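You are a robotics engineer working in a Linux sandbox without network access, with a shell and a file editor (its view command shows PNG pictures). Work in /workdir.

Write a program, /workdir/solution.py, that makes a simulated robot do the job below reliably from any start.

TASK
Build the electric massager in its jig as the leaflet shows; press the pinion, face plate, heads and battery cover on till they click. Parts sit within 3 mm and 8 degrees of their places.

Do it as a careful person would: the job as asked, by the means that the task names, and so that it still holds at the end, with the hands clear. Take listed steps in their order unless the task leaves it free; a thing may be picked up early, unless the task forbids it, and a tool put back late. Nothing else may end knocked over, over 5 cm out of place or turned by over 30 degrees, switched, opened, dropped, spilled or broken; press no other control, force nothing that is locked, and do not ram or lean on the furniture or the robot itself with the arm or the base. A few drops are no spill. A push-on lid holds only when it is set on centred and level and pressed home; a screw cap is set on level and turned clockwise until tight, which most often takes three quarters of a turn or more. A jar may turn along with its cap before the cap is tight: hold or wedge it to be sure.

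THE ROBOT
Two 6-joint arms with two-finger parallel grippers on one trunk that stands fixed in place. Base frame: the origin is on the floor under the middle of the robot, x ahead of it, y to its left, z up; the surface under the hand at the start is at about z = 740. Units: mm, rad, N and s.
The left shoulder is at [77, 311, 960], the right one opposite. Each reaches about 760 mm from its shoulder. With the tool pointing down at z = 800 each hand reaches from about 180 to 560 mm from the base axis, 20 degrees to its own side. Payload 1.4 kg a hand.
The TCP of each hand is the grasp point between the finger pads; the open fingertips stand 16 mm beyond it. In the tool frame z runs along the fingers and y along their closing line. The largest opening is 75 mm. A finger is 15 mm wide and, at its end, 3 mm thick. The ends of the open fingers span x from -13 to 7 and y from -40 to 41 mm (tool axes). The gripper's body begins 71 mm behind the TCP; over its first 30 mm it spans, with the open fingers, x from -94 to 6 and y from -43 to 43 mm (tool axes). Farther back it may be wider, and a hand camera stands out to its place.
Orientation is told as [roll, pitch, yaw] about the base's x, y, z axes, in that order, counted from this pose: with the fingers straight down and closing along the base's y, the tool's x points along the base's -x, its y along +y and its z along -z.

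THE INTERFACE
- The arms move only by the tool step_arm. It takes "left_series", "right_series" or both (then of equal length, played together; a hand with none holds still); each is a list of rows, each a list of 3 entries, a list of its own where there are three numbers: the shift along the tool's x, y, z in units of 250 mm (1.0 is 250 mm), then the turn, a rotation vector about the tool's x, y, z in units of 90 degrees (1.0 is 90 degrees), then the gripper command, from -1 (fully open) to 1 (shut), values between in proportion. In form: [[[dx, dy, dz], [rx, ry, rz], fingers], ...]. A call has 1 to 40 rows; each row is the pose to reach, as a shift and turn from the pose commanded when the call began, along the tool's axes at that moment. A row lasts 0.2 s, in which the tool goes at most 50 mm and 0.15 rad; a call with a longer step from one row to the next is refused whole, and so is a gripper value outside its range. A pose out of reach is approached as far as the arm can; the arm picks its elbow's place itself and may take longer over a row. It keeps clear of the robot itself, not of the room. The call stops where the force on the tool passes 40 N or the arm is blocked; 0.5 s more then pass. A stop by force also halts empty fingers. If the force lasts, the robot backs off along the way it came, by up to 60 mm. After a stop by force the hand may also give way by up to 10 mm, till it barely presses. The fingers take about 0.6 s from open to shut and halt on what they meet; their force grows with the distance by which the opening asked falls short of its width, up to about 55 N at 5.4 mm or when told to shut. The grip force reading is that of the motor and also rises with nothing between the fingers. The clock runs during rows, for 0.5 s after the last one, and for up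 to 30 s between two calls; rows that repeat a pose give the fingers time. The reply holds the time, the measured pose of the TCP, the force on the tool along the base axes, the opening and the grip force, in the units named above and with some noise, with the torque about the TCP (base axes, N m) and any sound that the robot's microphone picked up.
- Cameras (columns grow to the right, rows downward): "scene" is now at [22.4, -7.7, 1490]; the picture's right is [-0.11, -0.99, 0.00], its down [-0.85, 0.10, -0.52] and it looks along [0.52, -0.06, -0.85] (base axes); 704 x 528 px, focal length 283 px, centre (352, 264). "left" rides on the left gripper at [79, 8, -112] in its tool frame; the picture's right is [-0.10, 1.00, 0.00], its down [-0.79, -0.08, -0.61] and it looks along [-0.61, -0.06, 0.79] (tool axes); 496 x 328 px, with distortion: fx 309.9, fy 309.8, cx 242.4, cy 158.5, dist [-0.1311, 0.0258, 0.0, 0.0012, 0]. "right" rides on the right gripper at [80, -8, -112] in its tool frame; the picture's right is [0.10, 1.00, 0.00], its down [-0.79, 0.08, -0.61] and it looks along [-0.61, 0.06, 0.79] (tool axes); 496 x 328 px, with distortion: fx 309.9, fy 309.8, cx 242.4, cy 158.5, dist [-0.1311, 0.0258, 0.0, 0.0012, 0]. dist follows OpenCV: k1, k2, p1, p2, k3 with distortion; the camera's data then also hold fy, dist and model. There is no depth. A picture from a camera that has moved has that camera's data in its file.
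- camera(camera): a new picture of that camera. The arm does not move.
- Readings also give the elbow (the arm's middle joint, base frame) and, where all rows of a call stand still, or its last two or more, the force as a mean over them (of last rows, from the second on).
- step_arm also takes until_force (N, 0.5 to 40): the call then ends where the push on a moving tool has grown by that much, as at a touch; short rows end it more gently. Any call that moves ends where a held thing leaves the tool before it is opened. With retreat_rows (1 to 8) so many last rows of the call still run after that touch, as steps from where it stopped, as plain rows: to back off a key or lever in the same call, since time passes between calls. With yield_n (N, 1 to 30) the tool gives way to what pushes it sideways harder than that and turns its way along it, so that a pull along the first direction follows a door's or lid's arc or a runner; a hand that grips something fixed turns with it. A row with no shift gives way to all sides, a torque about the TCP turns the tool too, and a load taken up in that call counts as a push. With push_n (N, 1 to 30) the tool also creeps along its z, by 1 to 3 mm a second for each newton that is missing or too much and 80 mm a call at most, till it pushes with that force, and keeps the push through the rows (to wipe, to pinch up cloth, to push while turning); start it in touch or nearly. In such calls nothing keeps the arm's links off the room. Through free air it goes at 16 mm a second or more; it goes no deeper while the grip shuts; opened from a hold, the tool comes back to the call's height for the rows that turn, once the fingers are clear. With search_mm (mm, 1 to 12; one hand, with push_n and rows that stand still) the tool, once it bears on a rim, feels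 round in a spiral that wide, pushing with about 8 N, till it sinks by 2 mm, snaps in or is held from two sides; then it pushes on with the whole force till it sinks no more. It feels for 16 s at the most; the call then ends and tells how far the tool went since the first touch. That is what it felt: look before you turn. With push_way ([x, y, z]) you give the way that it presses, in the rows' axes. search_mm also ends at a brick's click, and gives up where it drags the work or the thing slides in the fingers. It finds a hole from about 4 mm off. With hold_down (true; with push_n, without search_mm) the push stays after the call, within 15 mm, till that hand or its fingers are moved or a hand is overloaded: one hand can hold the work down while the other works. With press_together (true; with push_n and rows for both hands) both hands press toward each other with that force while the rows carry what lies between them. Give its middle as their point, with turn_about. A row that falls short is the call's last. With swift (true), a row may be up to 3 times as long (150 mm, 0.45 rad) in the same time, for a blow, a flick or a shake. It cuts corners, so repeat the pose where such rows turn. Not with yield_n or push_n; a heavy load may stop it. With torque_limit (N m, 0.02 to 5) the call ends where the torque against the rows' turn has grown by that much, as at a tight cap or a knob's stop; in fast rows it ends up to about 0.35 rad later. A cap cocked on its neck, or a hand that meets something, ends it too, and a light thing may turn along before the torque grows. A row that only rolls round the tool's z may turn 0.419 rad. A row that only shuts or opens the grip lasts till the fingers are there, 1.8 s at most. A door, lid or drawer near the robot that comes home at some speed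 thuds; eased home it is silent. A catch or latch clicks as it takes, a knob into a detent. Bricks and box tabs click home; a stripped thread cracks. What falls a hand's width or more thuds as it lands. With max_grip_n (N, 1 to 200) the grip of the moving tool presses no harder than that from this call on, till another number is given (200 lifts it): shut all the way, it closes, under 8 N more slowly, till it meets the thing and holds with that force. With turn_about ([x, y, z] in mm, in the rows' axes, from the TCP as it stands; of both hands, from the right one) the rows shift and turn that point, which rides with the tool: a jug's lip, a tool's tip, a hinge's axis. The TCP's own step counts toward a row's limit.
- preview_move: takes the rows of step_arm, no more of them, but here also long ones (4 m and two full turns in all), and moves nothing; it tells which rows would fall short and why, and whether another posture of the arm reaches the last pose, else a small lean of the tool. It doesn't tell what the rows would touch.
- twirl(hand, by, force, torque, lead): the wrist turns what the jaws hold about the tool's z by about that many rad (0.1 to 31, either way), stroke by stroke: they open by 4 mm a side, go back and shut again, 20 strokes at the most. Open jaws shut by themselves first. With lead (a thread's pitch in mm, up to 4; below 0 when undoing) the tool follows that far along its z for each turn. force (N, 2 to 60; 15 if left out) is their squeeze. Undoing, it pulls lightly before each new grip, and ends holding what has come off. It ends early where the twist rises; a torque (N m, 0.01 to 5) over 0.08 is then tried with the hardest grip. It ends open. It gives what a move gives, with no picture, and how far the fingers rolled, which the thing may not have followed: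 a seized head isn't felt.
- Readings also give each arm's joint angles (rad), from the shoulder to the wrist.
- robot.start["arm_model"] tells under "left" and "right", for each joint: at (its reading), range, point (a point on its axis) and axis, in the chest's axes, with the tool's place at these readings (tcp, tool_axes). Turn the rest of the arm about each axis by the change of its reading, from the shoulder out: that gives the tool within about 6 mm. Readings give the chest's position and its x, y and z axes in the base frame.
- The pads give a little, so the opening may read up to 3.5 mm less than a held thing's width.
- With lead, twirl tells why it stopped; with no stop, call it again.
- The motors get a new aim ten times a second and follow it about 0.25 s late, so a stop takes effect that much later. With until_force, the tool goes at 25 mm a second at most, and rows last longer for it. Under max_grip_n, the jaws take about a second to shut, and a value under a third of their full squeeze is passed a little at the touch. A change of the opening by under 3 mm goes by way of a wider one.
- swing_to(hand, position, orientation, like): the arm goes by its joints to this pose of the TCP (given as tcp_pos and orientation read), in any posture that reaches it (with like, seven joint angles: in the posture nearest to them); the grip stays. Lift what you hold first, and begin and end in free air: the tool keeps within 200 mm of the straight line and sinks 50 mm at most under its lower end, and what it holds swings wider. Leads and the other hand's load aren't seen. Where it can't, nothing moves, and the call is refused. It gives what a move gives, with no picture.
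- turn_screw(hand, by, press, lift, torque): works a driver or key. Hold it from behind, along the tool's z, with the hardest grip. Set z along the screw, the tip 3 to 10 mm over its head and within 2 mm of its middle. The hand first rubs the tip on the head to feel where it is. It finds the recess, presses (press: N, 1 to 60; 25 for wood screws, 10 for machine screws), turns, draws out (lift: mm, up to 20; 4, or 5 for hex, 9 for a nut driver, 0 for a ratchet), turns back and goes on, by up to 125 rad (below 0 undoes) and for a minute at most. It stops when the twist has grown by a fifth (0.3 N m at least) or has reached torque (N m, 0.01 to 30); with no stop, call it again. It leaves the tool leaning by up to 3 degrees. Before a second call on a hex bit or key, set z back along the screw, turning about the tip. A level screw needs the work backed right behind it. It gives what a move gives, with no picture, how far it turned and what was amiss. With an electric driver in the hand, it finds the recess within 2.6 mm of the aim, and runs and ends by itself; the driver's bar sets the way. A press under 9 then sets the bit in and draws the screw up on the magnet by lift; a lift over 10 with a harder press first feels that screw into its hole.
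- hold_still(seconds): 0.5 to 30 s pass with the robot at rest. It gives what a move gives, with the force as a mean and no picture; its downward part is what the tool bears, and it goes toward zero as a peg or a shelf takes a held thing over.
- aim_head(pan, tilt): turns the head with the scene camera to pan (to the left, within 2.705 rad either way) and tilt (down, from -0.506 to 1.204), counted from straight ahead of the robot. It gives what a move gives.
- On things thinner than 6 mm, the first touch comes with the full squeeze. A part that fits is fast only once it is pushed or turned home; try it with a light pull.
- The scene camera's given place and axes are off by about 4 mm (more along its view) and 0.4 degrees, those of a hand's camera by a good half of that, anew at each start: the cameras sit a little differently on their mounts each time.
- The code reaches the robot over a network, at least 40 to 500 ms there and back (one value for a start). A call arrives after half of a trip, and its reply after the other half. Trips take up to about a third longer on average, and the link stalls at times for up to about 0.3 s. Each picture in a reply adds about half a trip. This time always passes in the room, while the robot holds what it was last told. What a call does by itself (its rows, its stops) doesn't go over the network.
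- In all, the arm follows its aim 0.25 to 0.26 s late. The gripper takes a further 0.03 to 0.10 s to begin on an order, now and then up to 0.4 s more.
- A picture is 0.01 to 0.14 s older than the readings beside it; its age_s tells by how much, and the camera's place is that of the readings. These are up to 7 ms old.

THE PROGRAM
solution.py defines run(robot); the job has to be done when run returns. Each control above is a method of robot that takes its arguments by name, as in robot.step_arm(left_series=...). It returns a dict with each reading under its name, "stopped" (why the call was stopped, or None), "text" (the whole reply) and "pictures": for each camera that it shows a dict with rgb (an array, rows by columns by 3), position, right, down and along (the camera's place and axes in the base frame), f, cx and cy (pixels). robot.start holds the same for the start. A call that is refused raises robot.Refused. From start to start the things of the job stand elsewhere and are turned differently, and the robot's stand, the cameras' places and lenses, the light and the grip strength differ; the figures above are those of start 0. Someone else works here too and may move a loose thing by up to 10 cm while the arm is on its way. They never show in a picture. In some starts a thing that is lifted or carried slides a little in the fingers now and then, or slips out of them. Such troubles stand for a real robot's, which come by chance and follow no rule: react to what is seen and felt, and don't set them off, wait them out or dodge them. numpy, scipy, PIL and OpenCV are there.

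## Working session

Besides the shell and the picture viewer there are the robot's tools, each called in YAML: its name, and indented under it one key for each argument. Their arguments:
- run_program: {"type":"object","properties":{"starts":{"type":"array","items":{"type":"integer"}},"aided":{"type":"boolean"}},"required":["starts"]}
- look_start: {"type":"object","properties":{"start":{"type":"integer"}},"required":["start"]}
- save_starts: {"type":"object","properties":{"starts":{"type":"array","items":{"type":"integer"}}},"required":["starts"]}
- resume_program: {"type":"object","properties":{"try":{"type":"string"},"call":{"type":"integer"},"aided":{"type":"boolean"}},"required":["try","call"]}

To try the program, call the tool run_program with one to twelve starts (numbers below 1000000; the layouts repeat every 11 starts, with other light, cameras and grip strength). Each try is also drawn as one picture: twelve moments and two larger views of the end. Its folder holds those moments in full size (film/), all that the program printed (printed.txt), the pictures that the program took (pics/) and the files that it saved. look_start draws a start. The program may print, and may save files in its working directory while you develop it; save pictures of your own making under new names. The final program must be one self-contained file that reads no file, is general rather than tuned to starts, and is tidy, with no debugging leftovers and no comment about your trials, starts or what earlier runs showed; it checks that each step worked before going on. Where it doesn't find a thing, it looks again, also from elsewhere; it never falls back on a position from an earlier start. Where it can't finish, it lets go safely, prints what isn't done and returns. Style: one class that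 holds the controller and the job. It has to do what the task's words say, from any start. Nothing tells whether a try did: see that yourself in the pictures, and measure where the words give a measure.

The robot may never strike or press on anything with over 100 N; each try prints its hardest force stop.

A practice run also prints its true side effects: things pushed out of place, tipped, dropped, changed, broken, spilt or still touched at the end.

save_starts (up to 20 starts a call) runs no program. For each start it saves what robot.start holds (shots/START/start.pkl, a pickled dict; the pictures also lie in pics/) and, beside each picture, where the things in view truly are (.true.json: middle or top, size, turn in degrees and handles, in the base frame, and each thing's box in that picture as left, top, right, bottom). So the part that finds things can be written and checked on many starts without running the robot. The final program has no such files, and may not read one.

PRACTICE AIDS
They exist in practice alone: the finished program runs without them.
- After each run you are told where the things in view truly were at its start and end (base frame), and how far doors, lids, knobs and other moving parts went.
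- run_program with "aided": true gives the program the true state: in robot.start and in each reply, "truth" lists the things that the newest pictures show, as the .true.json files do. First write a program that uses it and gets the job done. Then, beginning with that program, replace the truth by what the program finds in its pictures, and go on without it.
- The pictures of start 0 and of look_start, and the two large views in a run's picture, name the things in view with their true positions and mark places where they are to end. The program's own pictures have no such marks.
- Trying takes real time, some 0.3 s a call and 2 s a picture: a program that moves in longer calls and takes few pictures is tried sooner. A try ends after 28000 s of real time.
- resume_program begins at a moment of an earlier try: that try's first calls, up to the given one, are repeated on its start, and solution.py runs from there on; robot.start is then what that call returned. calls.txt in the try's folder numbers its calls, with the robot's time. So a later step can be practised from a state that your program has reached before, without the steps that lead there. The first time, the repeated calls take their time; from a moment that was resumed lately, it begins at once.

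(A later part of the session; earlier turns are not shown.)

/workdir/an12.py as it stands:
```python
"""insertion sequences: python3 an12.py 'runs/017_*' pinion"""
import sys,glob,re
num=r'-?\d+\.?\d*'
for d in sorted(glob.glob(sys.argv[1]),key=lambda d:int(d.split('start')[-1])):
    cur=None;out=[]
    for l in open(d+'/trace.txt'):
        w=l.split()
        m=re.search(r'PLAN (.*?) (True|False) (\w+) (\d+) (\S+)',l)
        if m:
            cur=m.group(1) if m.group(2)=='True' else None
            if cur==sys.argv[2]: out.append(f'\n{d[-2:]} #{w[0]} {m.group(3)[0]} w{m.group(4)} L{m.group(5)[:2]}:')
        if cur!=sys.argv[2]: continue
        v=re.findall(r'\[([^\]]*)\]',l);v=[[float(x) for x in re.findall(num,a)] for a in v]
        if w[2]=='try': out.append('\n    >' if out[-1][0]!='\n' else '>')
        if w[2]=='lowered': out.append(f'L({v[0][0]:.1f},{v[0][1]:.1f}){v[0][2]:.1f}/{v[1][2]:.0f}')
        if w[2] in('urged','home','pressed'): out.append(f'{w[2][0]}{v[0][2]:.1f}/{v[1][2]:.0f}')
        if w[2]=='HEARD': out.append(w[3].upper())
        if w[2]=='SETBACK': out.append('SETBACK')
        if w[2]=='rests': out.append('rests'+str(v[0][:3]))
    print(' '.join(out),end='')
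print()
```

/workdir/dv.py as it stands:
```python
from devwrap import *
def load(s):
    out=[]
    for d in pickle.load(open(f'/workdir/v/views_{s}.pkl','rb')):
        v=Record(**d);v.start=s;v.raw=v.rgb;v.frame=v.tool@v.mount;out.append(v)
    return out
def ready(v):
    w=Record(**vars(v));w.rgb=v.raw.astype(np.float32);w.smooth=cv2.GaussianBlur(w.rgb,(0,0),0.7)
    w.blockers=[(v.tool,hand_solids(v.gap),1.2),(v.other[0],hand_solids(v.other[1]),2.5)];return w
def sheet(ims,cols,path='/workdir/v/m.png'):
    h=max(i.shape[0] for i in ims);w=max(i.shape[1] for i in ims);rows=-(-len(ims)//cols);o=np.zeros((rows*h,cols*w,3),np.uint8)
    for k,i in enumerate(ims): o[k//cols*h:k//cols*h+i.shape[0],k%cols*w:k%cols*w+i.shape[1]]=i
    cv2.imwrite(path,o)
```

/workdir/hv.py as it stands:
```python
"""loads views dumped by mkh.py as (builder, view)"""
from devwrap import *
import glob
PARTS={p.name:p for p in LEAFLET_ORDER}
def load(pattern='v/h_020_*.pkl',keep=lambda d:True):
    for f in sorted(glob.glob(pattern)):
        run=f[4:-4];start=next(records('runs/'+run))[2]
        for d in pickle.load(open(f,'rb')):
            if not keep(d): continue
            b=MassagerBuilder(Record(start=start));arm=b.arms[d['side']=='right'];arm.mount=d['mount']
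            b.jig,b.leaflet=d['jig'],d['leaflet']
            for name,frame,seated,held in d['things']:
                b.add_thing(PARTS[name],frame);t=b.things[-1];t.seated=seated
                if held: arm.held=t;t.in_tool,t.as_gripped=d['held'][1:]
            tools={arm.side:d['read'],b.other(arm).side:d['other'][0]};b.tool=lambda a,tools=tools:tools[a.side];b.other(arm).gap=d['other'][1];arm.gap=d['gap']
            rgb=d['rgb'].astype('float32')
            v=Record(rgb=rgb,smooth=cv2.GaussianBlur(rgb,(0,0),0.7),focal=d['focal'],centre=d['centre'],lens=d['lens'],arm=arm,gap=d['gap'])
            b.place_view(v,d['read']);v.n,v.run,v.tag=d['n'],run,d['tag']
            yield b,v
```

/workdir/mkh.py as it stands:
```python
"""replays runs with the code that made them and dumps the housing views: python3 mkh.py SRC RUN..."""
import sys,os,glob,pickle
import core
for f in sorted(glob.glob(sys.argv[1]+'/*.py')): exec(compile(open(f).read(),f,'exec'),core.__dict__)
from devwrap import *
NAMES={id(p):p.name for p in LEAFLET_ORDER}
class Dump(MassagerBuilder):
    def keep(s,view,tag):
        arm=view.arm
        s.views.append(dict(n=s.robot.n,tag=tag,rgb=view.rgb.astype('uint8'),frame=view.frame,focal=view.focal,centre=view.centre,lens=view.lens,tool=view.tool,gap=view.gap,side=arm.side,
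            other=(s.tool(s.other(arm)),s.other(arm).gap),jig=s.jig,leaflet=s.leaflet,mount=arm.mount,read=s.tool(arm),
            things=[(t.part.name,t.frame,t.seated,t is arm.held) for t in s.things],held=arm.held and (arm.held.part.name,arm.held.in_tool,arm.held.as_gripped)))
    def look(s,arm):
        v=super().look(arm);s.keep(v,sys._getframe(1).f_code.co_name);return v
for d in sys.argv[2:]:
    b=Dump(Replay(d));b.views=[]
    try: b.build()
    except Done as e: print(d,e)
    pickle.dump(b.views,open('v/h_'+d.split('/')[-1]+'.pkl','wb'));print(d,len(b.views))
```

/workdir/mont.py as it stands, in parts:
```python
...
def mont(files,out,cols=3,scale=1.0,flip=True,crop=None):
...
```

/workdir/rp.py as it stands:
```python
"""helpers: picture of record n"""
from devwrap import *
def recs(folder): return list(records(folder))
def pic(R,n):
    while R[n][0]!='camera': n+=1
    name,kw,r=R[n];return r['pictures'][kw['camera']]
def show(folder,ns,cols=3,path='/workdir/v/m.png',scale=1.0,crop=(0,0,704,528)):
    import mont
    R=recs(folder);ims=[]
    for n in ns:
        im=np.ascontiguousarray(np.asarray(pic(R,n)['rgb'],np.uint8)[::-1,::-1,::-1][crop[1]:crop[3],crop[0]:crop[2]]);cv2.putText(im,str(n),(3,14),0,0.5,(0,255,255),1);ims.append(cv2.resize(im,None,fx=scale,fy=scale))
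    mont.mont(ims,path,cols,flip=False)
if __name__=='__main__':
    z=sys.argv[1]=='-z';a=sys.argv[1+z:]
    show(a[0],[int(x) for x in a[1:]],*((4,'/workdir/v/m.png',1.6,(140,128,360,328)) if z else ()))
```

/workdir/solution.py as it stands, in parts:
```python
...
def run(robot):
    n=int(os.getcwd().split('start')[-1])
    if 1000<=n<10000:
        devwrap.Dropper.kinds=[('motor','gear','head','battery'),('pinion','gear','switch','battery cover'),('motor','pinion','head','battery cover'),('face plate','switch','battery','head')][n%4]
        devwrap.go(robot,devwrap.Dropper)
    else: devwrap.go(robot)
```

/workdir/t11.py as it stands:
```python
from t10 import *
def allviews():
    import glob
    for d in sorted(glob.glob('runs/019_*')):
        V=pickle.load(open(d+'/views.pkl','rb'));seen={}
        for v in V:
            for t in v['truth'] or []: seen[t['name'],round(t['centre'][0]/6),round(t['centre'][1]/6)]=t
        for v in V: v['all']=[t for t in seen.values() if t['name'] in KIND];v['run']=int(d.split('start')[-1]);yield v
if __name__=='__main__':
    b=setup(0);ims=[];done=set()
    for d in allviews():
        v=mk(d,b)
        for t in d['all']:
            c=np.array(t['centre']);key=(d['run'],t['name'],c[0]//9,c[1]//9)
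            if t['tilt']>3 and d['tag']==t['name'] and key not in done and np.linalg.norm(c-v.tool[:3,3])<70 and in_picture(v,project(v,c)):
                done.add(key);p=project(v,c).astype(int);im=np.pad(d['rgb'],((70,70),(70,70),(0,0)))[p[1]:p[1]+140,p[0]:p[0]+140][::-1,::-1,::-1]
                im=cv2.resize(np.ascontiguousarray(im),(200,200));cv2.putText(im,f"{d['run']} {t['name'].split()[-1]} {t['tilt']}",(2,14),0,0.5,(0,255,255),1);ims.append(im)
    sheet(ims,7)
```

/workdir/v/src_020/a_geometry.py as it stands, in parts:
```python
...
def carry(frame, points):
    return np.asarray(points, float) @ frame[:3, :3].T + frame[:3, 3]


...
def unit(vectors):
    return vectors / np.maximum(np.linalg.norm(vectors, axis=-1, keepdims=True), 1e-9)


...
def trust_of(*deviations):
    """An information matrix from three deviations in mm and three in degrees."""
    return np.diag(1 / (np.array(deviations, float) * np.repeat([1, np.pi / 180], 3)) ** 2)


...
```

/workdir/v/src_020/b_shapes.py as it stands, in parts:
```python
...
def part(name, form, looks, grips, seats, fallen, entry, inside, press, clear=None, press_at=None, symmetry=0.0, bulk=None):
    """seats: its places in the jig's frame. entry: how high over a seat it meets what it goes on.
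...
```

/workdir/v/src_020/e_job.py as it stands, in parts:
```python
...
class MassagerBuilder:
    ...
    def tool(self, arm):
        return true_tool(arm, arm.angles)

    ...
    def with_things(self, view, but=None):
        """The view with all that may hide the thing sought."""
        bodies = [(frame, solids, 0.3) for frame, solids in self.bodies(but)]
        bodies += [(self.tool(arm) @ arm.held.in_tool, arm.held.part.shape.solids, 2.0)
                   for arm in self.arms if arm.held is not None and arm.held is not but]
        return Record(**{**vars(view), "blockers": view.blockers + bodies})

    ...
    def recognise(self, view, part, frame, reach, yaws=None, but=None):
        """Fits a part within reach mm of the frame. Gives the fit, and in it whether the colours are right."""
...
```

View /workdir/v/m.png

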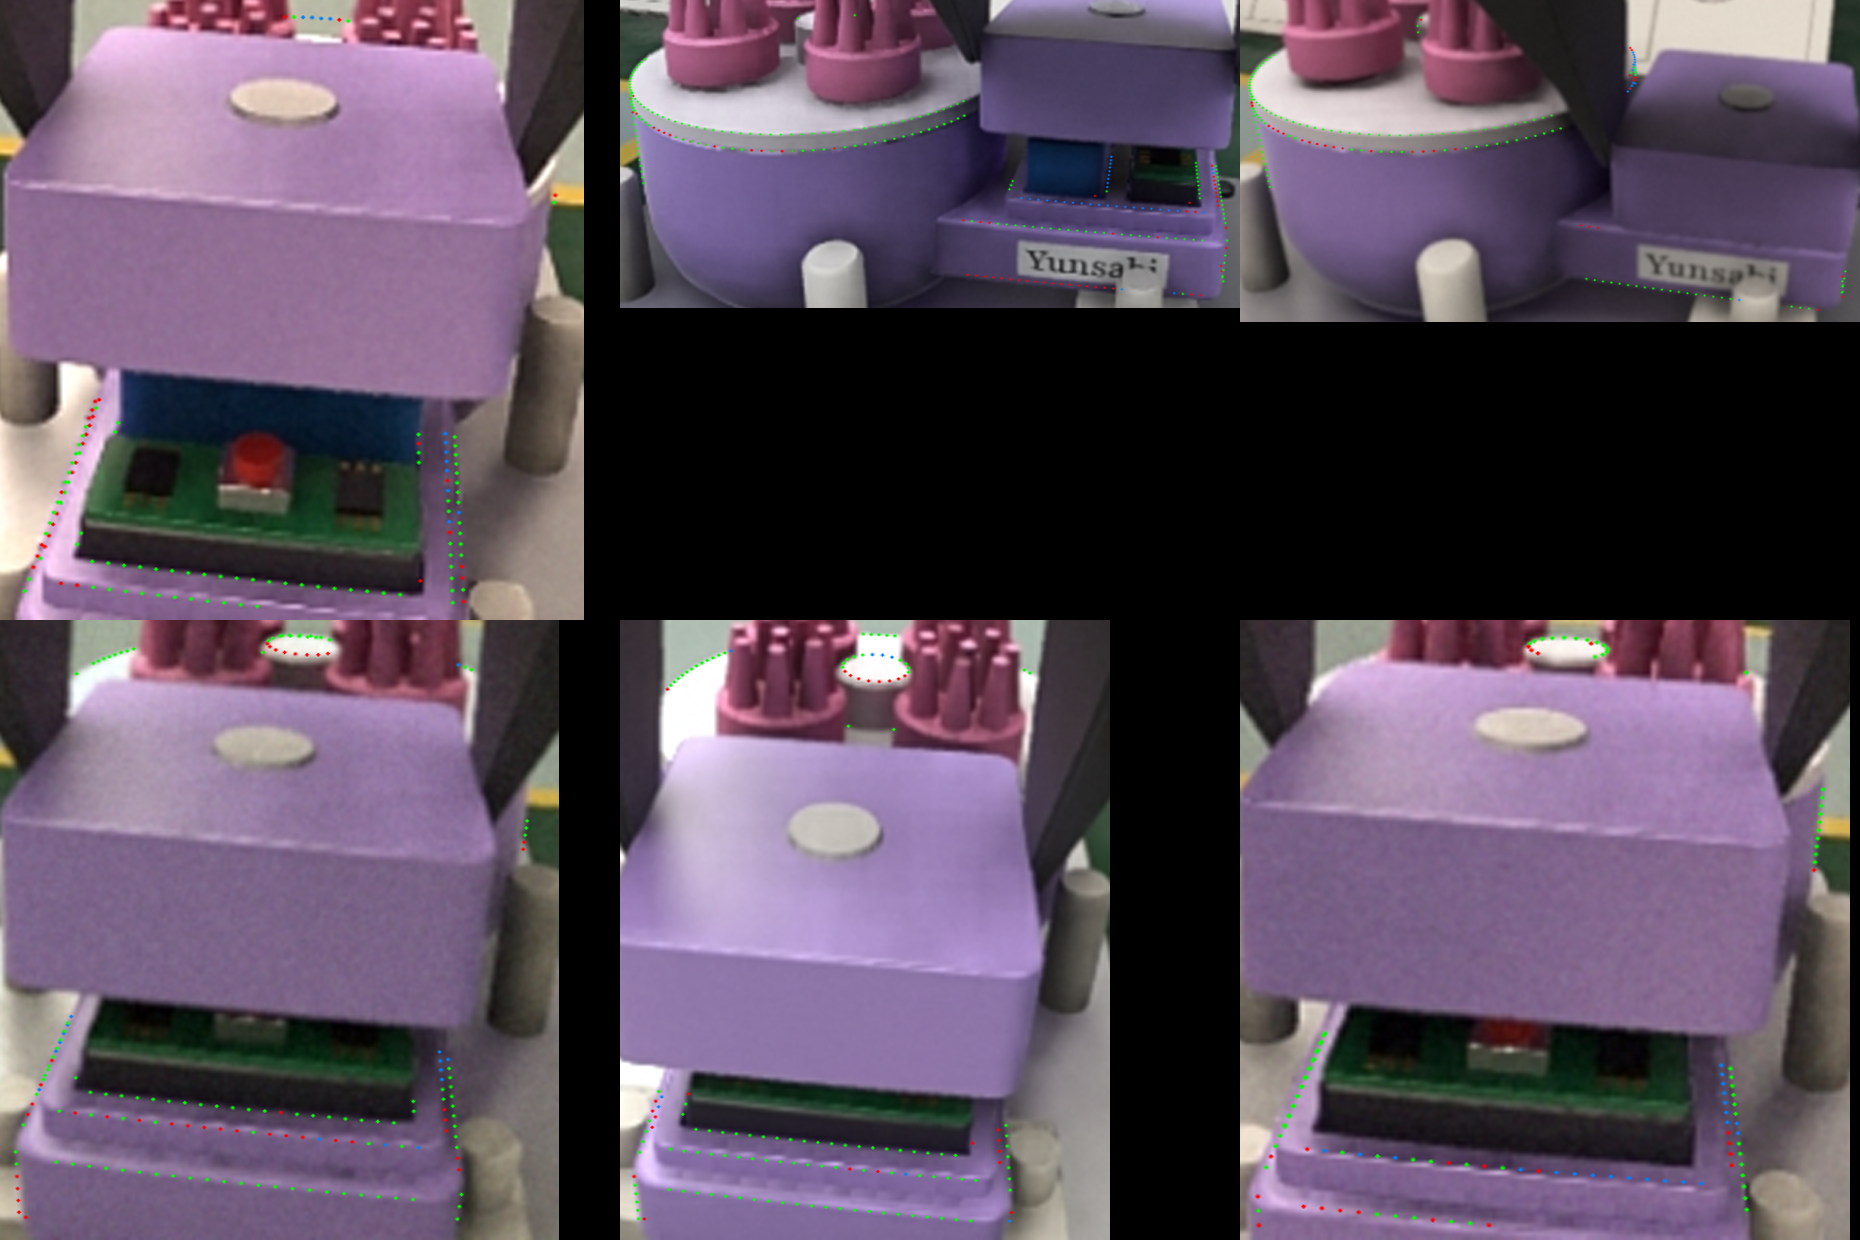

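```bash
cd /workdir && cat > t19.py <<'EOF'
from hv import *
import collections
res=collections.defaultdict(list)
for b,v in load(keep=lambda d:d['tag']=='pick' and d['tool'][2,3]<790):
    if v.run.endswith('48') or v.run.endswith('52') and v.n>358: continue
    t=min([t for t in b.things if not t.seated],key=lambda t:np.linalg.norm((t.frame-v.tool)[:2,3]))
    f=b.recognise(v,t.part,t.frame,5,but=t)
    seen=b.with_things(v,t)
    for _ in range(2): f=fit(t.part.shape,[seen],f.frame,f.frame,trust_of(30,30,30,0.7,0.7,6),FINE)
    line=unit(carry(f.frame,Z*t.part.height/2)-v.frame[:3,3]);dz=f.frame[2,3]-TABLE
    across=abs((v.tool[:3,1]@f.frame[:3,1])) if t.part.symmetry==np.pi else 0
    res[t.part.name+str(int(round(across)))].append((dz,dz/line[2],np.linalg.norm(f.frame[:3,3]-v.frame[:3,3]),f.match,v.run+v.arm.side))
allr=[r for x in res.values() for r in x];off={k:np.median([r[0] for r in allr if r[4]==k]) for k in {r[4] for r in allr}}
for k,x in res.items():
    dz=np.array([r[0]-off[r[4]] for r in x]);a=np.array([r[:4] for r in x])
    print(f'{k:16s} n{len(x):3d} dz {np.median(a[:,0]):5.2f} rel {np.median(dz):5.2f} sd {dz.std():4.2f} depth {np.median(dz*a[:,1]/a[:,0]):5.2f} dist {a[:,2].mean():.0f} match {a[:,3].mean():.2f}')
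print(np.round(sorted(off.values()),1))
EOF
OMP_NUM_THREADS=1 python3 t19.py
```

```text
motor0           n 17 dz  0.90 rel  0.59 sd 1.31 depth -1.01 dist 163 match 0.56
pinion0          n 26 dz -0.83 rel -1.03 sd 1.39 depth  2.57 dist 154 match 0.61
gear0            n 58 dz  0.17 rel -0.10 sd 1.10 depth  0.26 dist 157 match 0.71
face plate0      n 15 dz  0.25 rel -0.66 sd 0.63 depth  1.45 dist 154 match 0.87
head0            n 58 dz  0.81 rel  0.00 sd 1.23 depth  0.00 dist 149 match 0.58
switch0          n 16 dz  1.29 rel  0.33 sd 0.86 depth -0.67 dist 154 match 0.59
battery0         n  8 dz  2.72 rel  0.71 sd 0.75 depth -1.25 dist 155 match 0.52
battery1         n 14 dz  1.36 rel  0.50 sd 1.33 depth -1.17 dist 155 match 0.61
battery cover1   n 10 dz  1.34 rel  0.91 sd 0.65 depth -2.05 dist 155 match 0.77
switch1          n  5 dz  2.14 rel  1.38 sd 0.75 depth -4.16 dist 153 match 0.60
battery cover0   n  3 dz -0.64 rel  0.10 sd 0.24 depth -0.22 dist 174 match 0.72
[-2.5 -1.8 -0.9 -0.7 -0.7 -0.2 -0.1 -0.1  0.1  0.3  0.7  0.8  1.   1.1  1.2  1.3  1.5  1.6  1.9  3.1]
```

```bash
cd /workdir && python3 an12.py 'runs/020_*' head | cut -c1-150; python3 an12.py 'runs/020_*' switch | cut -c1-150;  python3 an12.py 'runs/020_*' battery | cut -c1-150
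```

```text
44 #171 r w26 L[3: > L(0.4,0.8)5.1/4 h3.8/6 p0.6/8 SNAP p-3.8/11 
44 #187 l w26 L[4: > L(0.0,-0.3)4.7/2 h3.1/6 p-0.8/7 SNAP p-4.9/11 
44 #206 r w26 L[3: SETBACK 
44 #212 r w26 L[3: > L(0.5,0.3)5.9/3 u4.2/4 h2.9/6 SNAP p-1.8/6 
44 #228 r w26 L[3: > L(-0.3,2.3)7.1/4 u6.7/5 p5.2/9 p3.5/11 p2.0/18 p-1.6/21 
    > L(1.1,0.9)15.8/8 
    > L(3.5,0.8)8.0/5 u8.0/8 
    > L(0.2,-0.7)6.6/2 u5.8/4 p2.4/7 SNAP p-2.1/13
45 #177 r w26 L[3: > L(1.6,1.1)5.6/3 u4.8/4 h2.9/6 SNAP p-1.6/6 
45 #193 l w26 L[4: > L(1.0,-0.9)6.5/3 u6.0/4 p2.9/7 SNAP p-1.6/11 
45 #214 l w26 L[2: > L(0.9,-0.9)6.2/3 u5.0/4 h3.9/6 SNAP p0.7/6 
45 #230 r w26 L[3: > L(1.0,0.9)5.3/4 u4.5/4 h3.1/6 p0.6/8 SNAP p-4.1/12
46 #195 l w26 L[3: > L(0.5,0.3)4.9/3 h4.1/3 p0.9/7 SNAP p-2.9/12 
46 #215 l w26 L[4: > L(0.8,-0.4)5.5/2 u4.8/4 h4.1/5 p0.8/8 SNAP p-3.3/12 
46 #234 l w26 L[3: > L(1.0,-0.4)5.5/3 u5.0/4 h3.7/6 p1.2/7 SNAP p-2.2/11 
46 #253 r w26 L[4: > L(-0.3,0.6)6.4/2 u5.2/4 h3.7/6 SNAP p-1.7/8
47 #178 l w26 L[4: > L(0.4,-0.3)5.9/1 u4.1/2 h3.0/5 SNAP p-2.4/5 
47 #199 r w26 L[4: > L(2.5,1.2)5.8/2 u4.0/4 h3.3/5 p-0.3/7 SNAP p-5.2/12 
47 #221 l w26 L[3: > L(0.9,-0.1)5.4/2 u4.4/4 h2.3/6 SNAP p-1.1/6 
47 #238 r w26 L[3: > L(0.5,0.9)6.0/2 u4.5/4 h3.1/6 p0.1/6 SNAP p-3.7/10
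49 #183 r w26 L[3: > L(1.0,1.0)5.3/2 u3.9/3 h3.2/4 p0.6/6 SNAP p-3.6/11 
49 #202 r w26 L[3: > L(0.9,0.0)4.8/3 h3.7/5 p1.0/8 SNAP p-3.3/12 
49 #218 r w26 L[3: > L(1.1,0.7)5.3/2 u4.2/5 h2.8/6 p0.3/6 SNAP p-2.7/11 
49 #241 r w26 L[3: > L(1.2,0.8)4.7/2 h4.0/5 p0.7/7 SNAP p-3.3/13
50 #191 r w26 L[3: > L(0.1,0.4)5.1/2 h3.0/5 p-0.8/7 SNAP p-4.3/11 
50 #211 l w26 L[4: > L(1.0,-0.8)5.2/2 u4.8/4 h2.6/6 p-0.3/6 SNAP p-4.5/10 
50 #231 r w26 L[3: > L(0.9,0.4)4.8/4 h3.9/5 p1.1/8 SNAP p-3.5/10 
50 #248 r w26 L[3: > L(-0.3,-0.0)5.6/5 u4.5/6 h2.8/6 p1.0/8 SNAP p-3.2/12
51 #198 r w26 L[2: > L(1.2,0.7)4.7/2 h3.3/4 p0.3/7 SNAP p-3.5/11 
51 #220 r w26 L[2: > L(0.1,0.6)4.8/3 h4.6/4 p1.8/6 SNAP p-2.3/10 
51 #238 r w26 L[2: > L(0.9,0.8)5.6/3 u4.0/4 h2.3/6 p1.3/8 SNAP p-2.6/10 
51 #255 r w26 L[3: > L(0.8,0.4)5.6/3 u5.1/4 h3.1/6 p-0.0/6 SNAP p-3.0/11
52 #161 l w26 L[3: > L(0.2,-0.1)6.2/4 u5.7/4 p3.3/7 SNAP p-0.6/11 
52 #192 l w26 L[4: > L(1.5,-0.2)4.6/1 h4.0/4 p1.4/8 SNAP p-3.2/12 
52 #229 l w26 L[2: > L(1.4,0.6)5.7/3 u5.1/3 h3.5/6 p2.1/8 SNAP p-1.2/13 
52 #249 r w26 L[4: > L(-0.1,1.0)5.9/2 u5.2/4 h4.0/5 p1.0/7 SNAP p-3.0/12
53 #174 l w26 L[2: > L(-0.8,-0.1)6.6/4 u5.6/6 h3.8/6 SNAP p0.4/7 
53 #190 l w26 L[2: > L(0.2,0.6)5.5/2 u4.7/5 h2.7/6 SNAP p-0.8/6 
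53 #208 l w26 L[2: > L(1.2,0.1)6.0/3 u4.7/4 h2.9/6 p1.9/7 SNAP p-1.8/9 
53 #225 r w26 L[3: > L(1.1,0.8)5.1/2 h4.1/3 p1.2/7 SNAP p-3.1/12
54 #225 l w26 L[2: > L(0.5,0.4)4.3/3 h3.6/4 p1.4/6 SNAP p-2.9/11 
54 #244 l w26 L[2: > L(0.5,-0.1)5.4/3 u4.0/5 h3.1/7 p1.3/6 SNAP p-1.9/11 
54 #261 l w26 L[2: > L(0.5,0.2)4.9/4 h3.6/6 p2.0/6 SNAP p-1.5/11 
54 #287 r w26 L[3: > L(0.8,1.0)5.4/3 u4.9/4 h3.6/5 SNAP p-0.2/7

44 #275 r w16 L[2: > L(-0.2,0.2)0.1/2 p-1.5/5 rests[-0.5, 0.06, 1.1]
45 #250 r w16 L[2: > L(0.6,0.4)0.8/0 p-2.0/8 rests[0.15, 0.18, 0.35]
46 #289 l w16 L[4: > L(1.1,-1.8)4.2/2 u3.9/3 p2.9/4 
    > L(-0.2,-0.6)2.8/0 u1.2/1 h0.9/4 p-0.0/7 rests[0.91, 0.43, 0.36]
47 #274 r w16 L[3: > L(0.9,0.5)0.2/0 p-1.5/8 rests[0.54, -0.41, 0.21]
49 #274 r w16 L[2: > L(0.7,0.0)3.7/6 u2.5/2 h0.1/7 p-0.4/7 rests[0.64, -0.06, 0.47]
50 #271 r w42 L[4: > L(0.2,0.2)3.9/4 u3.6/4 p3.2/6 
    > L(0.5,-1.5)4.8/4 u4.4/4 p0.6/5 rests[-0.41, -0.54, 0.96]
51 #272 r w16 L[3: > L(-0.2,-0.1)3.9/4 u0.3/6 p-0.1/7 rests[0.66, 0.07, 0.52]
52 #271 l w16 L[4: > L(1.4,-0.2)4.1/2 u3.9/2 p3.4/6 
    > L(3.2,-2.0)5.2/2 u5.0/2 p4.8/5 
    > L(0.3,0.6)5.0/2 u4.4/3 p0.1/5 rests[0.52, 0.65, 0.13]
53 #242 l w16 L[2: > L(0.0,-0.4)3.4/4 u-0.3/5 p-1.2/5 rests[0.2, 0.38, 0.41]
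54 #306 l w16 L[2: > L(1.0,-1.0)3.0/3 u2.3/3 h0.9/2 p-1.9/5 rests[-0.24, 0.17, 0.76]

44 #310 r w42 L[3: > L(0.3,-0.8)0.3/2 p-0.7/7 rests[-0.11, -0.45, 0.54]
45 #278 r w42 L[3: > L(-0.5,-0.1)4.3/4 u4.0/6 p3.2/5 
    > L(0.3,0.3)6.1/4 u1.9/4 h1.6/4 p0.8/6 rests[-0.31, -0.17, 0.64]
46 #326 l w18 L[4: > L(0.3,0.2)-0.1/2 p-1.4/6 POP rests[0.94, 0.19, -0.07] SNAP
47 #292 r w42 L[5: > L(2.2,-1.3)5.1/1 u5.0/1 p4.1/3 
    > L(1.4,0.2)6.1/2 u6.2/2 p4.4/4 
    > L(0.1,-1.2)6.6/2 u6.8/1 
    > L(0.8,-1.4)5.4/2 u5.2/2 p4.0/4 
    > L(-0.6,1.5)6.4/2 u1.9/2 h1.6/3 p0.5/4 rests[-0.04, 0.61, 0.3]
49 #292 r w42 L[4: > L(0.6,0.1)-0.4/3 p-1.2/6 rests[-0.21, -0.01, 0.12]
50 #305 r w42 L[2: > L(-0.9,-2.3)0.6/4 p-0.6/6 rests[-0.26, -0.18, 0.66]
51 #290 r w42 L[2: > L(0.6,0.1)1.6/1 h-0.3/3 p-0.7/7 rests[0.12, -0.26, 0.36]
52 #315 r w42 L[4: > L(-0.6,0.1)1.5/0 h0.4/2 p-0.5/7 rests[0.24, 0.38, 0.33]
53 #275 r w42 L[4: > L(0.4,0.4)2.8/4 u2.5/4 h-0.8/5 p-1.3/5 rests[-0.17, 0.39, 0.15]
54 #336 r w42 L[3: > L(0.1,0.2)0.8/2 p-0.0/6 rests[0.39, 0.4, 0.52]
```

```bash
cd /workdir && for p in motor pinion gear "face plate"; do python3 an12.py 'runs/020_*' "$p" | cut -c1-110 | awk '{printf "%s\n",$0}' | sed 's/rests.*//' | paste - - | cut -c1-190; done
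```

```text
	44 #52 l w24 L[3: > L(-0.6,-0.3)13.3/1 h-0.0/2 p-1.2/6 
45 #43 r w24 L[2: > L(0.2,0.0)16.9/-0 u12.8/0 h0.1/3 p-1.2/3 	46 #45 l w24 L[3: > L(-1.9,0.3)13.9/0 h0.0/4 p-0.8/7 
47 #43 l w24 L[3: > L(0.6,-0.5)16.2/0 u11.5/0 h-0.8/3 p-1.9/5 	49 #47 r w24 L[3: > L(-0.6,0.6)13.9/1 h2.2/1 p-0.5/3 
50 #58 l w24 L[3: > L(-0.4,0.4)12.9/0 h0.1/1 p-1.8/6 	51 #49 r w24 L[2: SETBACK 
51 #65 r w24 L[2: > L(0.2,-0.8)14.2/2 h-0.0/2 p-0.9/6 	52 #43 l w24 L[3: > L(-0.3,-0.0)13.6/0 h0.2/2 p-0.1/5 
53 #52 l w24 L[2: > L(0.5,-0.2)13.4/-0 h0.5/3 p-0.4/8 	54 #90 l w24 L[2: > L(-0.8,-0.2)14.4/1 h0.1/2 p-0.3/5 
	44 #69 l w12 L[2: > L(2.4,-1.5)5.2/1 u-0.7/2 SNAP p-3.7/8
45 #63 r w12 L[4: > L(-0.9,0.1)7.2/4 u6.9/4 	    > L(1.3,0.7)3.4/1 h0.6/2 SNAP p-2.5/8
46 #61 l w12 L[4: > L(-0.1,-0.8)2.7/1 SNAP h-0.3/2 p-2.0/8	47 #60 l w12 L[3: > L(0.9,-1.1)4.7/-0 SNAP h-1.4/2 p-3.6/7
49 #66 l w12 L[3: > L(0.9,-1.4)7.3/3 u3.2/2 SNAP h-1.8/2 p-3.1/7	50 #75 l w12 L[3: SETBACK 
50 #86 l w12 L[3: > L(0.9,-0.7)4.8/2 SNAP h-1.1/1 p-3.5/8	51 #83 l w12 L[3: > L(1.6,-1.6)6.6/1 u4.3/1 SNAP h-1.7/4 p-4.0/8
52 #61 l w12 L[3: > L(1.7,-1.2)4.6/1 SNAP h-0.9/0 p-1.5/8	53 #73 l w12 L[2: > L(0.8,-0.6)6.0/1 u-0.9/2 SNAP p-2.8/6
54 #106 l w12 L[2: SETBACK 	54 #118 l w12 L[2: > L(-0.4,0.4)6.6/3 u6.4/7 
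    > L(0.3,0.2)0.8/2 SNAP p-1.2/7	
	44 #86 l w12 L[2: > L(-0.3,-0.4)8.7/1 h-0.9/3 p-1.9/8 
44 #104 l w12 L[3: > L(-0.9,0.4)8.9/1 h0.0/4 p-1.4/6 	44 #120 l w12 L[2: > L(-0.6,-0.2)9.4/1 h-0.2/2 p-1.3/6 
44 #137 l w12 L[2: > L(-0.7,-0.4)10.1/1 h-0.5/3 p-1.3/6 	45 #86 l w12 L[3: > L(0.1,0.6)9.9/1 h-0.3/1 p-1.1/6 
45 #103 r w12 L[3: > L(0.2,-0.0)9.2/0 h-0.4/2 p-2.9/4 	45 #120 l w12 L[2: > L(0.4,0.2)11.0/1 h-0.6/3 p-1.4/6 
45 #137 l w12 L[4: > L(-0.6,-0.1)9.5/1 h0.3/4 p-0.3/6 	46 #78 l w12 L[3: > L(0.3,-0.2)9.6/2 h-0.8/3 p-1.3/6 
46 #94 l w12 L[3: > L(0.2,0.5)9.8/0 h-0.4/3 p-1.3/6 	46 #110 l w12 L[2: > L(-0.2,-0.2)10.9/1 h-0.8/3 p-1.2/7 
46 #140 l w12 L[3: > L(0.3,-0.3)10.1/1 h-0.8/3 p-1.2/6 	47 #77 l w12 L[3: > L(0.3,-0.1)9.9/2 h-0.5/2 p-2.2/10 
47 #95 l w12 L[4: > L(0.2,-0.0)10.7/2 h-1.0/2 p-2.3/7 	47 #113 l w12 L[3: > L(-0.6,0.4)9.5/1 h-0.5/0 p-1.9/7 
47 #129 l w12 L[3: > L(0.3,-0.3)11.9/1 u7.3/2 h-0.6/3 p-2.2/5 	49 #85 r w12 L[3: > L(0.7,-0.1)9.5/0 h-0.8/1 p-1.9/5 
49 #102 l w12 L[4: SETBACK 	49 #108 l w12 L[4: > L(-0.9,-0.7)9.5/1 h0.5/3 p-0.7/7 
49 #124 l w12 L[3: > L(-0.3,-0.8)9.2/2 h-1.1/2 p-1.8/6 	49 #142 l w12 L[3: > L(-0.5,-0.5)9.4/0 h-0.8/2 p-1.6/6 
50 #105 r w12 L[3: > L(0.3,-0.4)11.2/1 h-1.0/4 p-2.4/6 	50 #122 l w12 L[3: > L(0.8,-1.5)15.8/6 u15.3/6 p0.4/0 
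50 #139 l w12 L[2: > L(0.2,-0.5)9.7/1 h-1.1/3 p-2.9/8 	50 #157 l w12 L[4: > L(-1.1,-0.1)8.4/0 h0.1/2 p-1.6/7 
51 #102 r w12 L[2: > L(1.2,0.1)11.8/1 u6.0/0 h-1.7/3 p-2.4/5 	51 #120 r w12 L[3: > L(0.7,-0.3)10.3/1 h-1.0/1 p-2.1/5 
51 #138 l w12 L[3: > L(0.6,0.1)12.0/2 u6.3/1 h-0.6/1 p-2.6/4 	51 #160 l w12 L[3: > L(0.1,0.3)8.5/1 h-0.1/1 p-2.3/5 
52 #80 l w12 L[3: > L(-0.7,0.3)10.9/1 h0.4/4 p-0.2/6 	52 #96 l w12 L[3: > L(0.0,-0.3)10.2/2 h-0.7/2 p-1.3/7 
52 #112 l w12 L[2: > L(-1.0,-0.6)8.9/1 h0.8/3 p0.2/6 	52 #128 l w12 L[4: > L(1.3,-1.3)12.5/1 u5.4/1 h-2.0/2 p-2.5/5 
53 #93 l w12 L[2: > L(0.7,-1.2)13.3/1 u6.5/0 h-0.3/4 p-1.3/6 	53 #111 l w12 L[2: > L(-0.7,0.4)10.4/1 h0.1/4 p-0.8/5 
53 #127 l w12 L[2: > L(-0.1,-0.8)10.2/0 h-1.1/4 p-1.5/6 	53 #143 l w12 L[2: > L(0.6,-0.5)10.2/1 h-0.7/3 p-1.5/8 
54 #138 l w12 L[2: > L(0.1,-0.2)10.4/1 h-0.9/2 p-1.5/6 	54 #156 l w12 L[2: > L(0.1,0.1)8.6/1 h-1.0/2 p-1.7/5 
54 #172 l w12 L[2: > L(0.3,0.2)10.3/1 h-1.0/4 p-1.6/6 	54 #190 l w12 L[4: > L(0.1,-0.6)10.3/1 h-0.8/4 p-1.4/6 
	44 #155 r w16 L[3: > L(-0.5,-0.3)7.4/1 SNAP h0.2/4 p-1.7/8
45 #155 r w16 L[3: > L(1.2,1.9)12.5/3 u12.7/6 	    > L(-0.4,-0.2)7.3/1 h1.3/2 SNAP p-1.8/7
46 #177 l w16 L[3: > L(-1.3,0.6)5.8/1 h1.9/2 SNAP p-0.4/7	47 #161 r w16 L[4: > L(-0.9,-0.6)7.0/1 h1.4/3 SNAP p-1.6/7
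49 #160 r w16 L[2: > L(0.7,1.5)13.0/6 u12.8/7 	    > L(0.0,-1.6)5.6/1 h1.1/3 SNAP p-1.1/9
50 #175 r w16 L[2: > L(-0.7,0.1)7.5/1 h0.8/3 SNAP p-1.3/6	51 #180 r w16 L[2: > L(-1.0,-0.7)6.1/1 h1.6/3 SNAP p-0.6/7
52 #145 r w16 L[3: > L(-1.8,-0.6)4.4/1 h1.9/1 SNAP p-1.4/8	53 #159 l w16 L[3: > L(-1.8,0.8)4.9/-1 h1.5/4 SNAP p-0.7/10
54 #208 l w16 L[3: > L(-0.1,0.8)5.5/1 h1.1/3 SNAP p-0.8/8	
```

```bash
cd /workdir && python3 - <<'EOF'
from rp import *
show('runs/020_start48',[47,61,70,72,74,91],3,scale=1.25)
EOF
```

```text
(no output)
```

View /workdir/v/m.png

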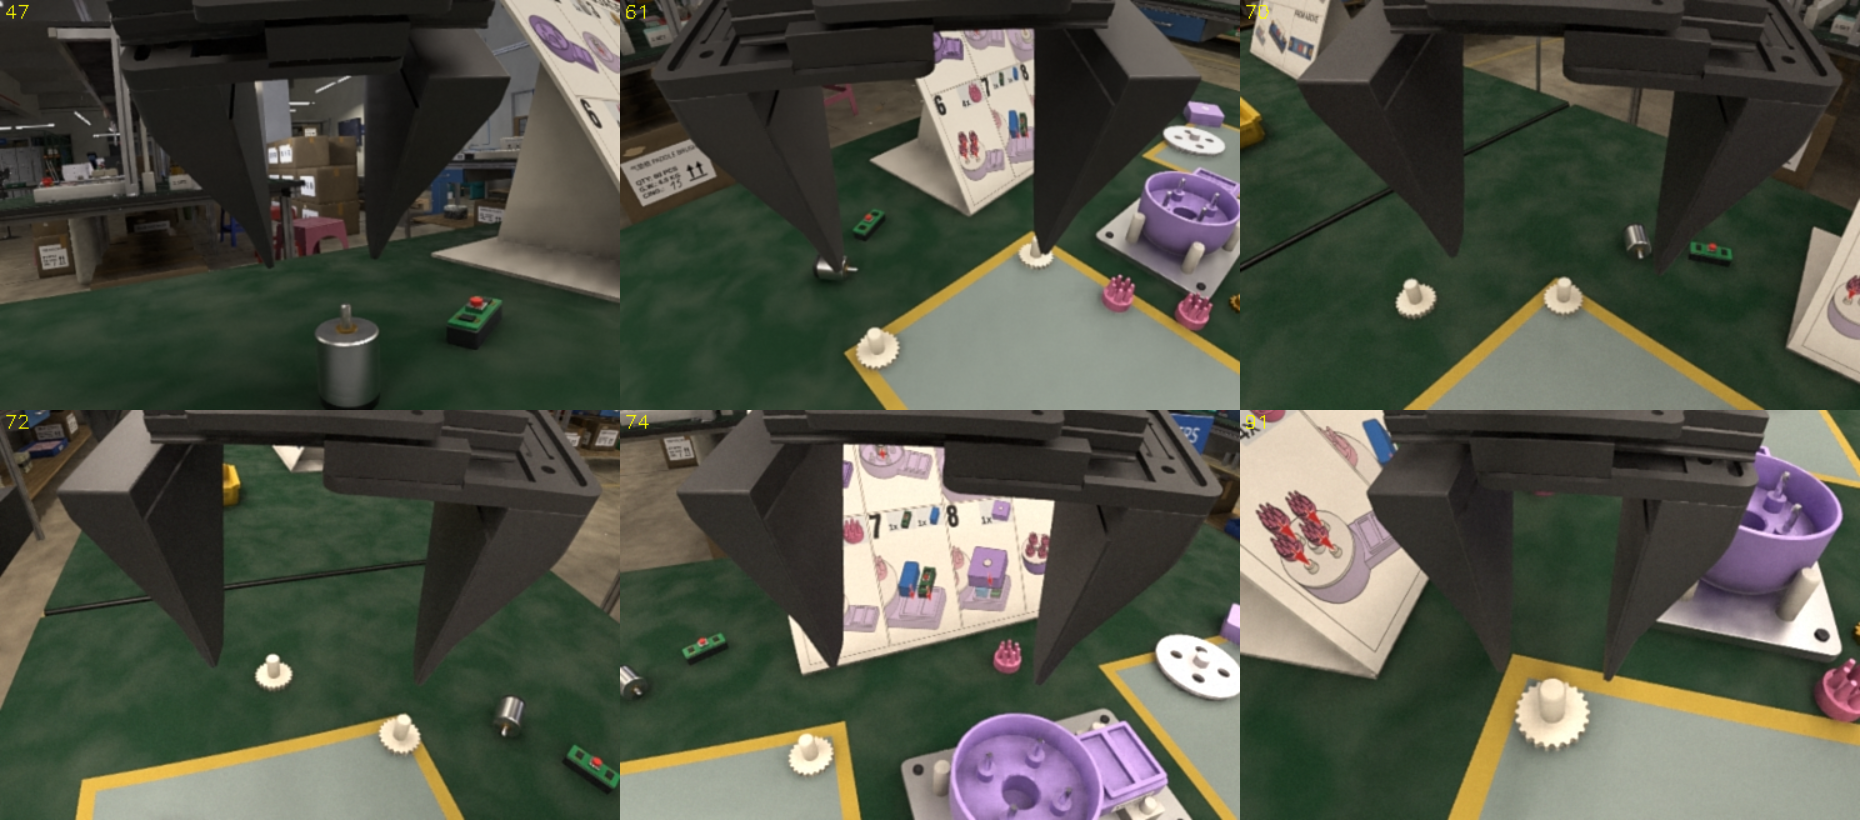

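```bash
cd /workdir && cat t15.py; echo -----; cat t14.py; echo ----; cat t10.py; ls runs/019_*/views.pkl
```

```text
from t12 import *
b=setup(0);out=[];half=int(sys.argv[1]);rng=np.random.default_rng(0);cnt=collections.Counter()
for i,d in enumerate(allviews()):
    if i%2!=half or d['tag']=='far': continue
    v=mk(d,b);eye=v.frame[:3,3]
    for t in d['all']:
        c=np.array(t['centre']);part=KIND[t['name']]
        if np.linalg.norm(c-v.tool[:3,3])>70 or cnt[part.name,t['tilt']>3]>=6: continue
        known(b,d,t);seen=b.with_things(v)
        if unblocked(seen,c+12*np.array([[1,0,0],[-1,0,0],[0,1,0],[0,-1,0],[0,0,1]])).mean()<0.8: continue
        cnt[part.name,t['tilt']>3]+=1
        f=dropped_at(seen,part,c)
        up=b.recognise(v,part,upright([c[0],c[1],740]),10,np.arange(0,part.symmetry,0.2) if part.symmetry else None)
        out.append((part.name,t['tilt'],f"{t['tilt']}>{np.degrees(tilt_of(f.frame)):.0f}:{f.match:.2f}/{up.match:.2f}{'+' if up.marked else '-'}"))
pickle.dump(out,open(f'v/t15_{half}.pkl','wb'))
-----
from t12 import *
O=sum([pickle.load(open(f'v/t13_{h}.pkl','rb')) for h in (0,1)],[]);ims=[]
for p in LEAFLET_ORDER:
    A=[o for o in O if o['name']==p.name]
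    if not A: continue
    tr=[o for o in A if o['spot']<22];fa=[o for o in A if o['spot']>=22]
    print(p.name,'time %.1f'%np.mean([o['t'] for o in A]))
    print('  true',' '.join(f"{'F' if o['tag']=='far' else 'c'}{o['spot']:.0f}/{np.linalg.norm(o['err'][:2]):.0f}:{o['true']}>{o['tilt']:.0f}:{o['match']:.2f},{o['share']:.1f}" for o in tr))
    print('  false',' '.join(f"{o['match']:.2f},{o['share']:.1f}" for o in sorted(fa,key=lambda o:-o['match']-o['share'])[:9]))
    for o in tr:
        im=o['im'].copy();cv2.putText(im,f"{o['true']}>{o['tilt']:.0f} {o['match']:.2f}",(2,12),0,0.45,(0,255,255),1);ims.append(im)
sheet(ims[:96],12)
ims=[]
for p in (MOTOR,SWITCH,HEAD):
    A=[o for o in O if o['name']==p.name]
    for o in sorted([o for o in A if (np.linalg.norm(o['err'][:2])>6.5 or abs(o['tilt']-o['true'])>20 or p is SWITCH)],key=lambda o:-o['match'])[:16]:
        im=o['im'].copy();cv2.putText(im,f"{p.name[:2]} {o['true']}>{o['tilt']:.0f} {o['match']:.2f}",(2,12),0,0.45,(0,255,255),1);ims.append(im)
sheet(ims,10)
----
from tplan import *
from dv import sheet
P={p.name:p for p in LEAFLET_ORDER}
def mk(d,b):
    v=Record(**{k:d[k] for k in ('frame','focal','centre','lens','tool','gap')});v.rgb=d['rgb'].astype(np.float32);v.smooth=cv2.GaussianBlur(v.rgb,(0,0),0.7)
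    v.blockers=[(v.tool,hand_solids(round(v.gap)),1.2),(d['other'][0],hand_solids(round(d['other'][1])),2.5)];v.arm=b.arms[d['side']=='right']
    b.jig=d['jig'];b.leaflet=d['leaflet'];b.things=[Record(part=P[n],frame=f,seated=s,relays=0) for n,f,s in d['things']]
    return v
if __name__=='__main__':
  ims=[]
  for f,part in (('v/fv43.pkl',MOTOR),('v/fv42.pkl',COVER)):
    for d in pickle.load(open(f,'rb'))[:8]:
        b=setup(0);v=mk(d,b);b.things=[t for t in b.things if t.part is not part]
        b.trace=lambda *w,when=True,**k: when and print('  ',d['n'],*map(fmt,w))
        t0=time.time();b.take_stock(v,v.frame[:3,3],450)
        if not b.loose(part): b.look_for_fallen(v,part)
        print(d['n'],round(time.time()-t0,1),[(t.frame[:3,3],t.frame[:3,2]) for t in b.loose(part)])
        ims.append(overlay(b.with_things(v,b.loose(part)[0]),[(part.shape,b.loose(part)[0].frame)],size=300) if b.loose(part) else overlay(v,[(JIG,b.jig)],pad=None,size=300))
  sheet(ims,5)
runs/019_start0/views.pkl
runs/019_start1/views.pkl
runs/019_start10/views.pkl
runs/019_start5/views.pkl
runs/019_start7/views.pkl
runs/019_start9/views.pkl
```

```bash
cd /workdir && cat t12.py; echo -----; cat t13.py; cat dv.py | head -20; python3 - <<'EOF'
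import glob,cv2,mont
fs=[sorted(glob.glob(f'runs/020_start{s}/film/*'))[0] for s in range(44,55)]
print(fs[0],cv2.imread(fs[0]).shape)
fs=[sorted(glob.glob(f'runs/020_start{s}/pics/*scene*.png'))[0] for s in range(44,55)]
mont.mont(fs,'v/m.png',4,0.6,flip=False)
EOF
```

```text
from t11 import *
import collections
def inner(part):
    lo,hi=bounds_of(part.shape.solids).span
    g=np.stack(np.meshgrid(*[np.linspace(a,b,9) for a,b in zip(lo,hi)]),-1).reshape(-1,3)
    return g[clearance(g,part.shape.solids)<-1]
def known(b,d,but):
    b.things=[]
    for t in d['all']:
        if t is but: continue
        p=KIND[t['name']];c=np.array(t['centre'])
        b.things.append(Record(part=p,frame=upright([c[0],c[1],740],np.radians(t['yaw'])+(np.pi/2 if p.symmetry==np.pi else 0)),seated=False,relays=0))
if __name__=='__main__':
    b=setup(0);R=collections.defaultdict(list)
    for d in allviews():
        if d['tag']!='far': continue
        v=mk(d,b);eye=v.frame[:3,3]
        for t in d['all']:
            c=np.array(t['centre']);part=KIND[t['name']]
            if t['tilt']<=3 or np.linalg.norm(c-eye)>380: continue
            known(b,d,t);seen=b.with_things(v)
            if unblocked(seen,c+12*np.array([[1,0,0],[-1,0,0],[0,1,0],[0,-1,0],[0,0,1]])).mean()<1: continue
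            spots=odd_spots(seen,part,table_grid(np.maximum(eye[:2]-330,[170,-900]),eye[:2]+330,CELL))
            spots=[s for s in spots if np.linalg.norm(s-eye)<380 and b.is_vacant(s)]
            ds=[np.linalg.norm((s-c)[:2]) for s in spots]
            k=next((i for i,x in enumerate(ds) if x<20),None)
            R[part.name].append((k,None if k is None else round(ds[k]),len(spots)))
    for k,r in R.items(): print(k,r)
-----
from t12 import *
b=setup(0);out=[];half=int(sys.argv[1]);rng=np.random.default_rng(0)
for i,d in enumerate(allviews()):
    if i%2!=half: continue
    v=mk(d,b);eye=v.frame[:3,3]
    for t in d['all']:
        c=np.array(t['centre']);part=KIND[t['name']]
        if part.name not in sys.argv[2] or t["tilt"]<=3 or np.linalg.norm(c-eye)>(380 if d['tag']=='far' else 200): continue
        known(b,d,t);seen=b.with_things(v)
        if unblocked(seen,c+12*np.array([[1,0,0],[-1,0,0],[0,1,0],[0,-1,0],[0,0,1]])).mean()<1: continue
        spots=odd_spots(seen,part,table_grid(np.maximum(eye[:2]-330,[170,-900]),eye[:2]+330,CELL))
        spots=[s for s in spots if np.linalg.norm(s-eye)<380 and b.is_vacant(s)][:3]
        for k,s in enumerate(spots):
            t0=time.time();f=fallen_at(seen,part,s);fr=onto_table(v,part,f.frame);mid=carry(fr,Z*part.height/2)
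            pts=carry(f.frame,inner(part));col=colours_at(v.smooth,project(v,pts))[unblocked(seen,pts)]
            out.append(dict(i=i,run=d['run'],tag=d['tag'],name=part.name,k=k,spot=np.linalg.norm((s-c)[:2]),err=mid-c,true=t['tilt'],tilt=np.degrees(tilt_of(f.frame)),match=f.match,count=f.count,
               share=likeness(col,part.mark).mean() if len(col) else 0,col=col,shown=shown_share(seen,part.shape,f.frame),dist=np.linalg.norm(s-eye),t=time.time()-t0,im=overlay(seen,[(part.shape,f.frame)],size=150,pad=12)))
pickle.dump(out,open(f'v/t13_{half}.pkl','wb'))
from devwrap import *
def load(s):
    out=[]
    for d in pickle.load(open(f'/workdir/v/views_{s}.pkl','rb')):
        v=Record(**d);v.start=s;v.raw=v.rgb;v.frame=v.tool@v.mount;out.append(v)
    return out
def ready(v):
    w=Record(**vars(v));w.rgb=v.raw.astype(np.float32);w.smooth=cv2.GaussianBlur(w.rgb,(0,0),0.7)
    w.blockers=[(v.tool,hand_solids(v.gap),1.2),(v.other[0],hand_solids(v.other[1]),2.5)];return w
def sheet(ims,cols,path='/workdir/v/m.png'):
    h=max(i.shape[0] for i in ims);w=max(i.shape[1] for i in ims);rows=-(-len(ims)//cols);o=np.zeros((rows*h,cols*w,3),np.uint8)
    for k,i in enumerate(ims): o[k//cols*h:k//cols*h+i.shape[0],k%cols*w:k%cols*w+i.shape[1]]=i
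    cv2.imwrite(path,o)
runs/020_start44/film/00_0s.png (400, 640, 3)
```

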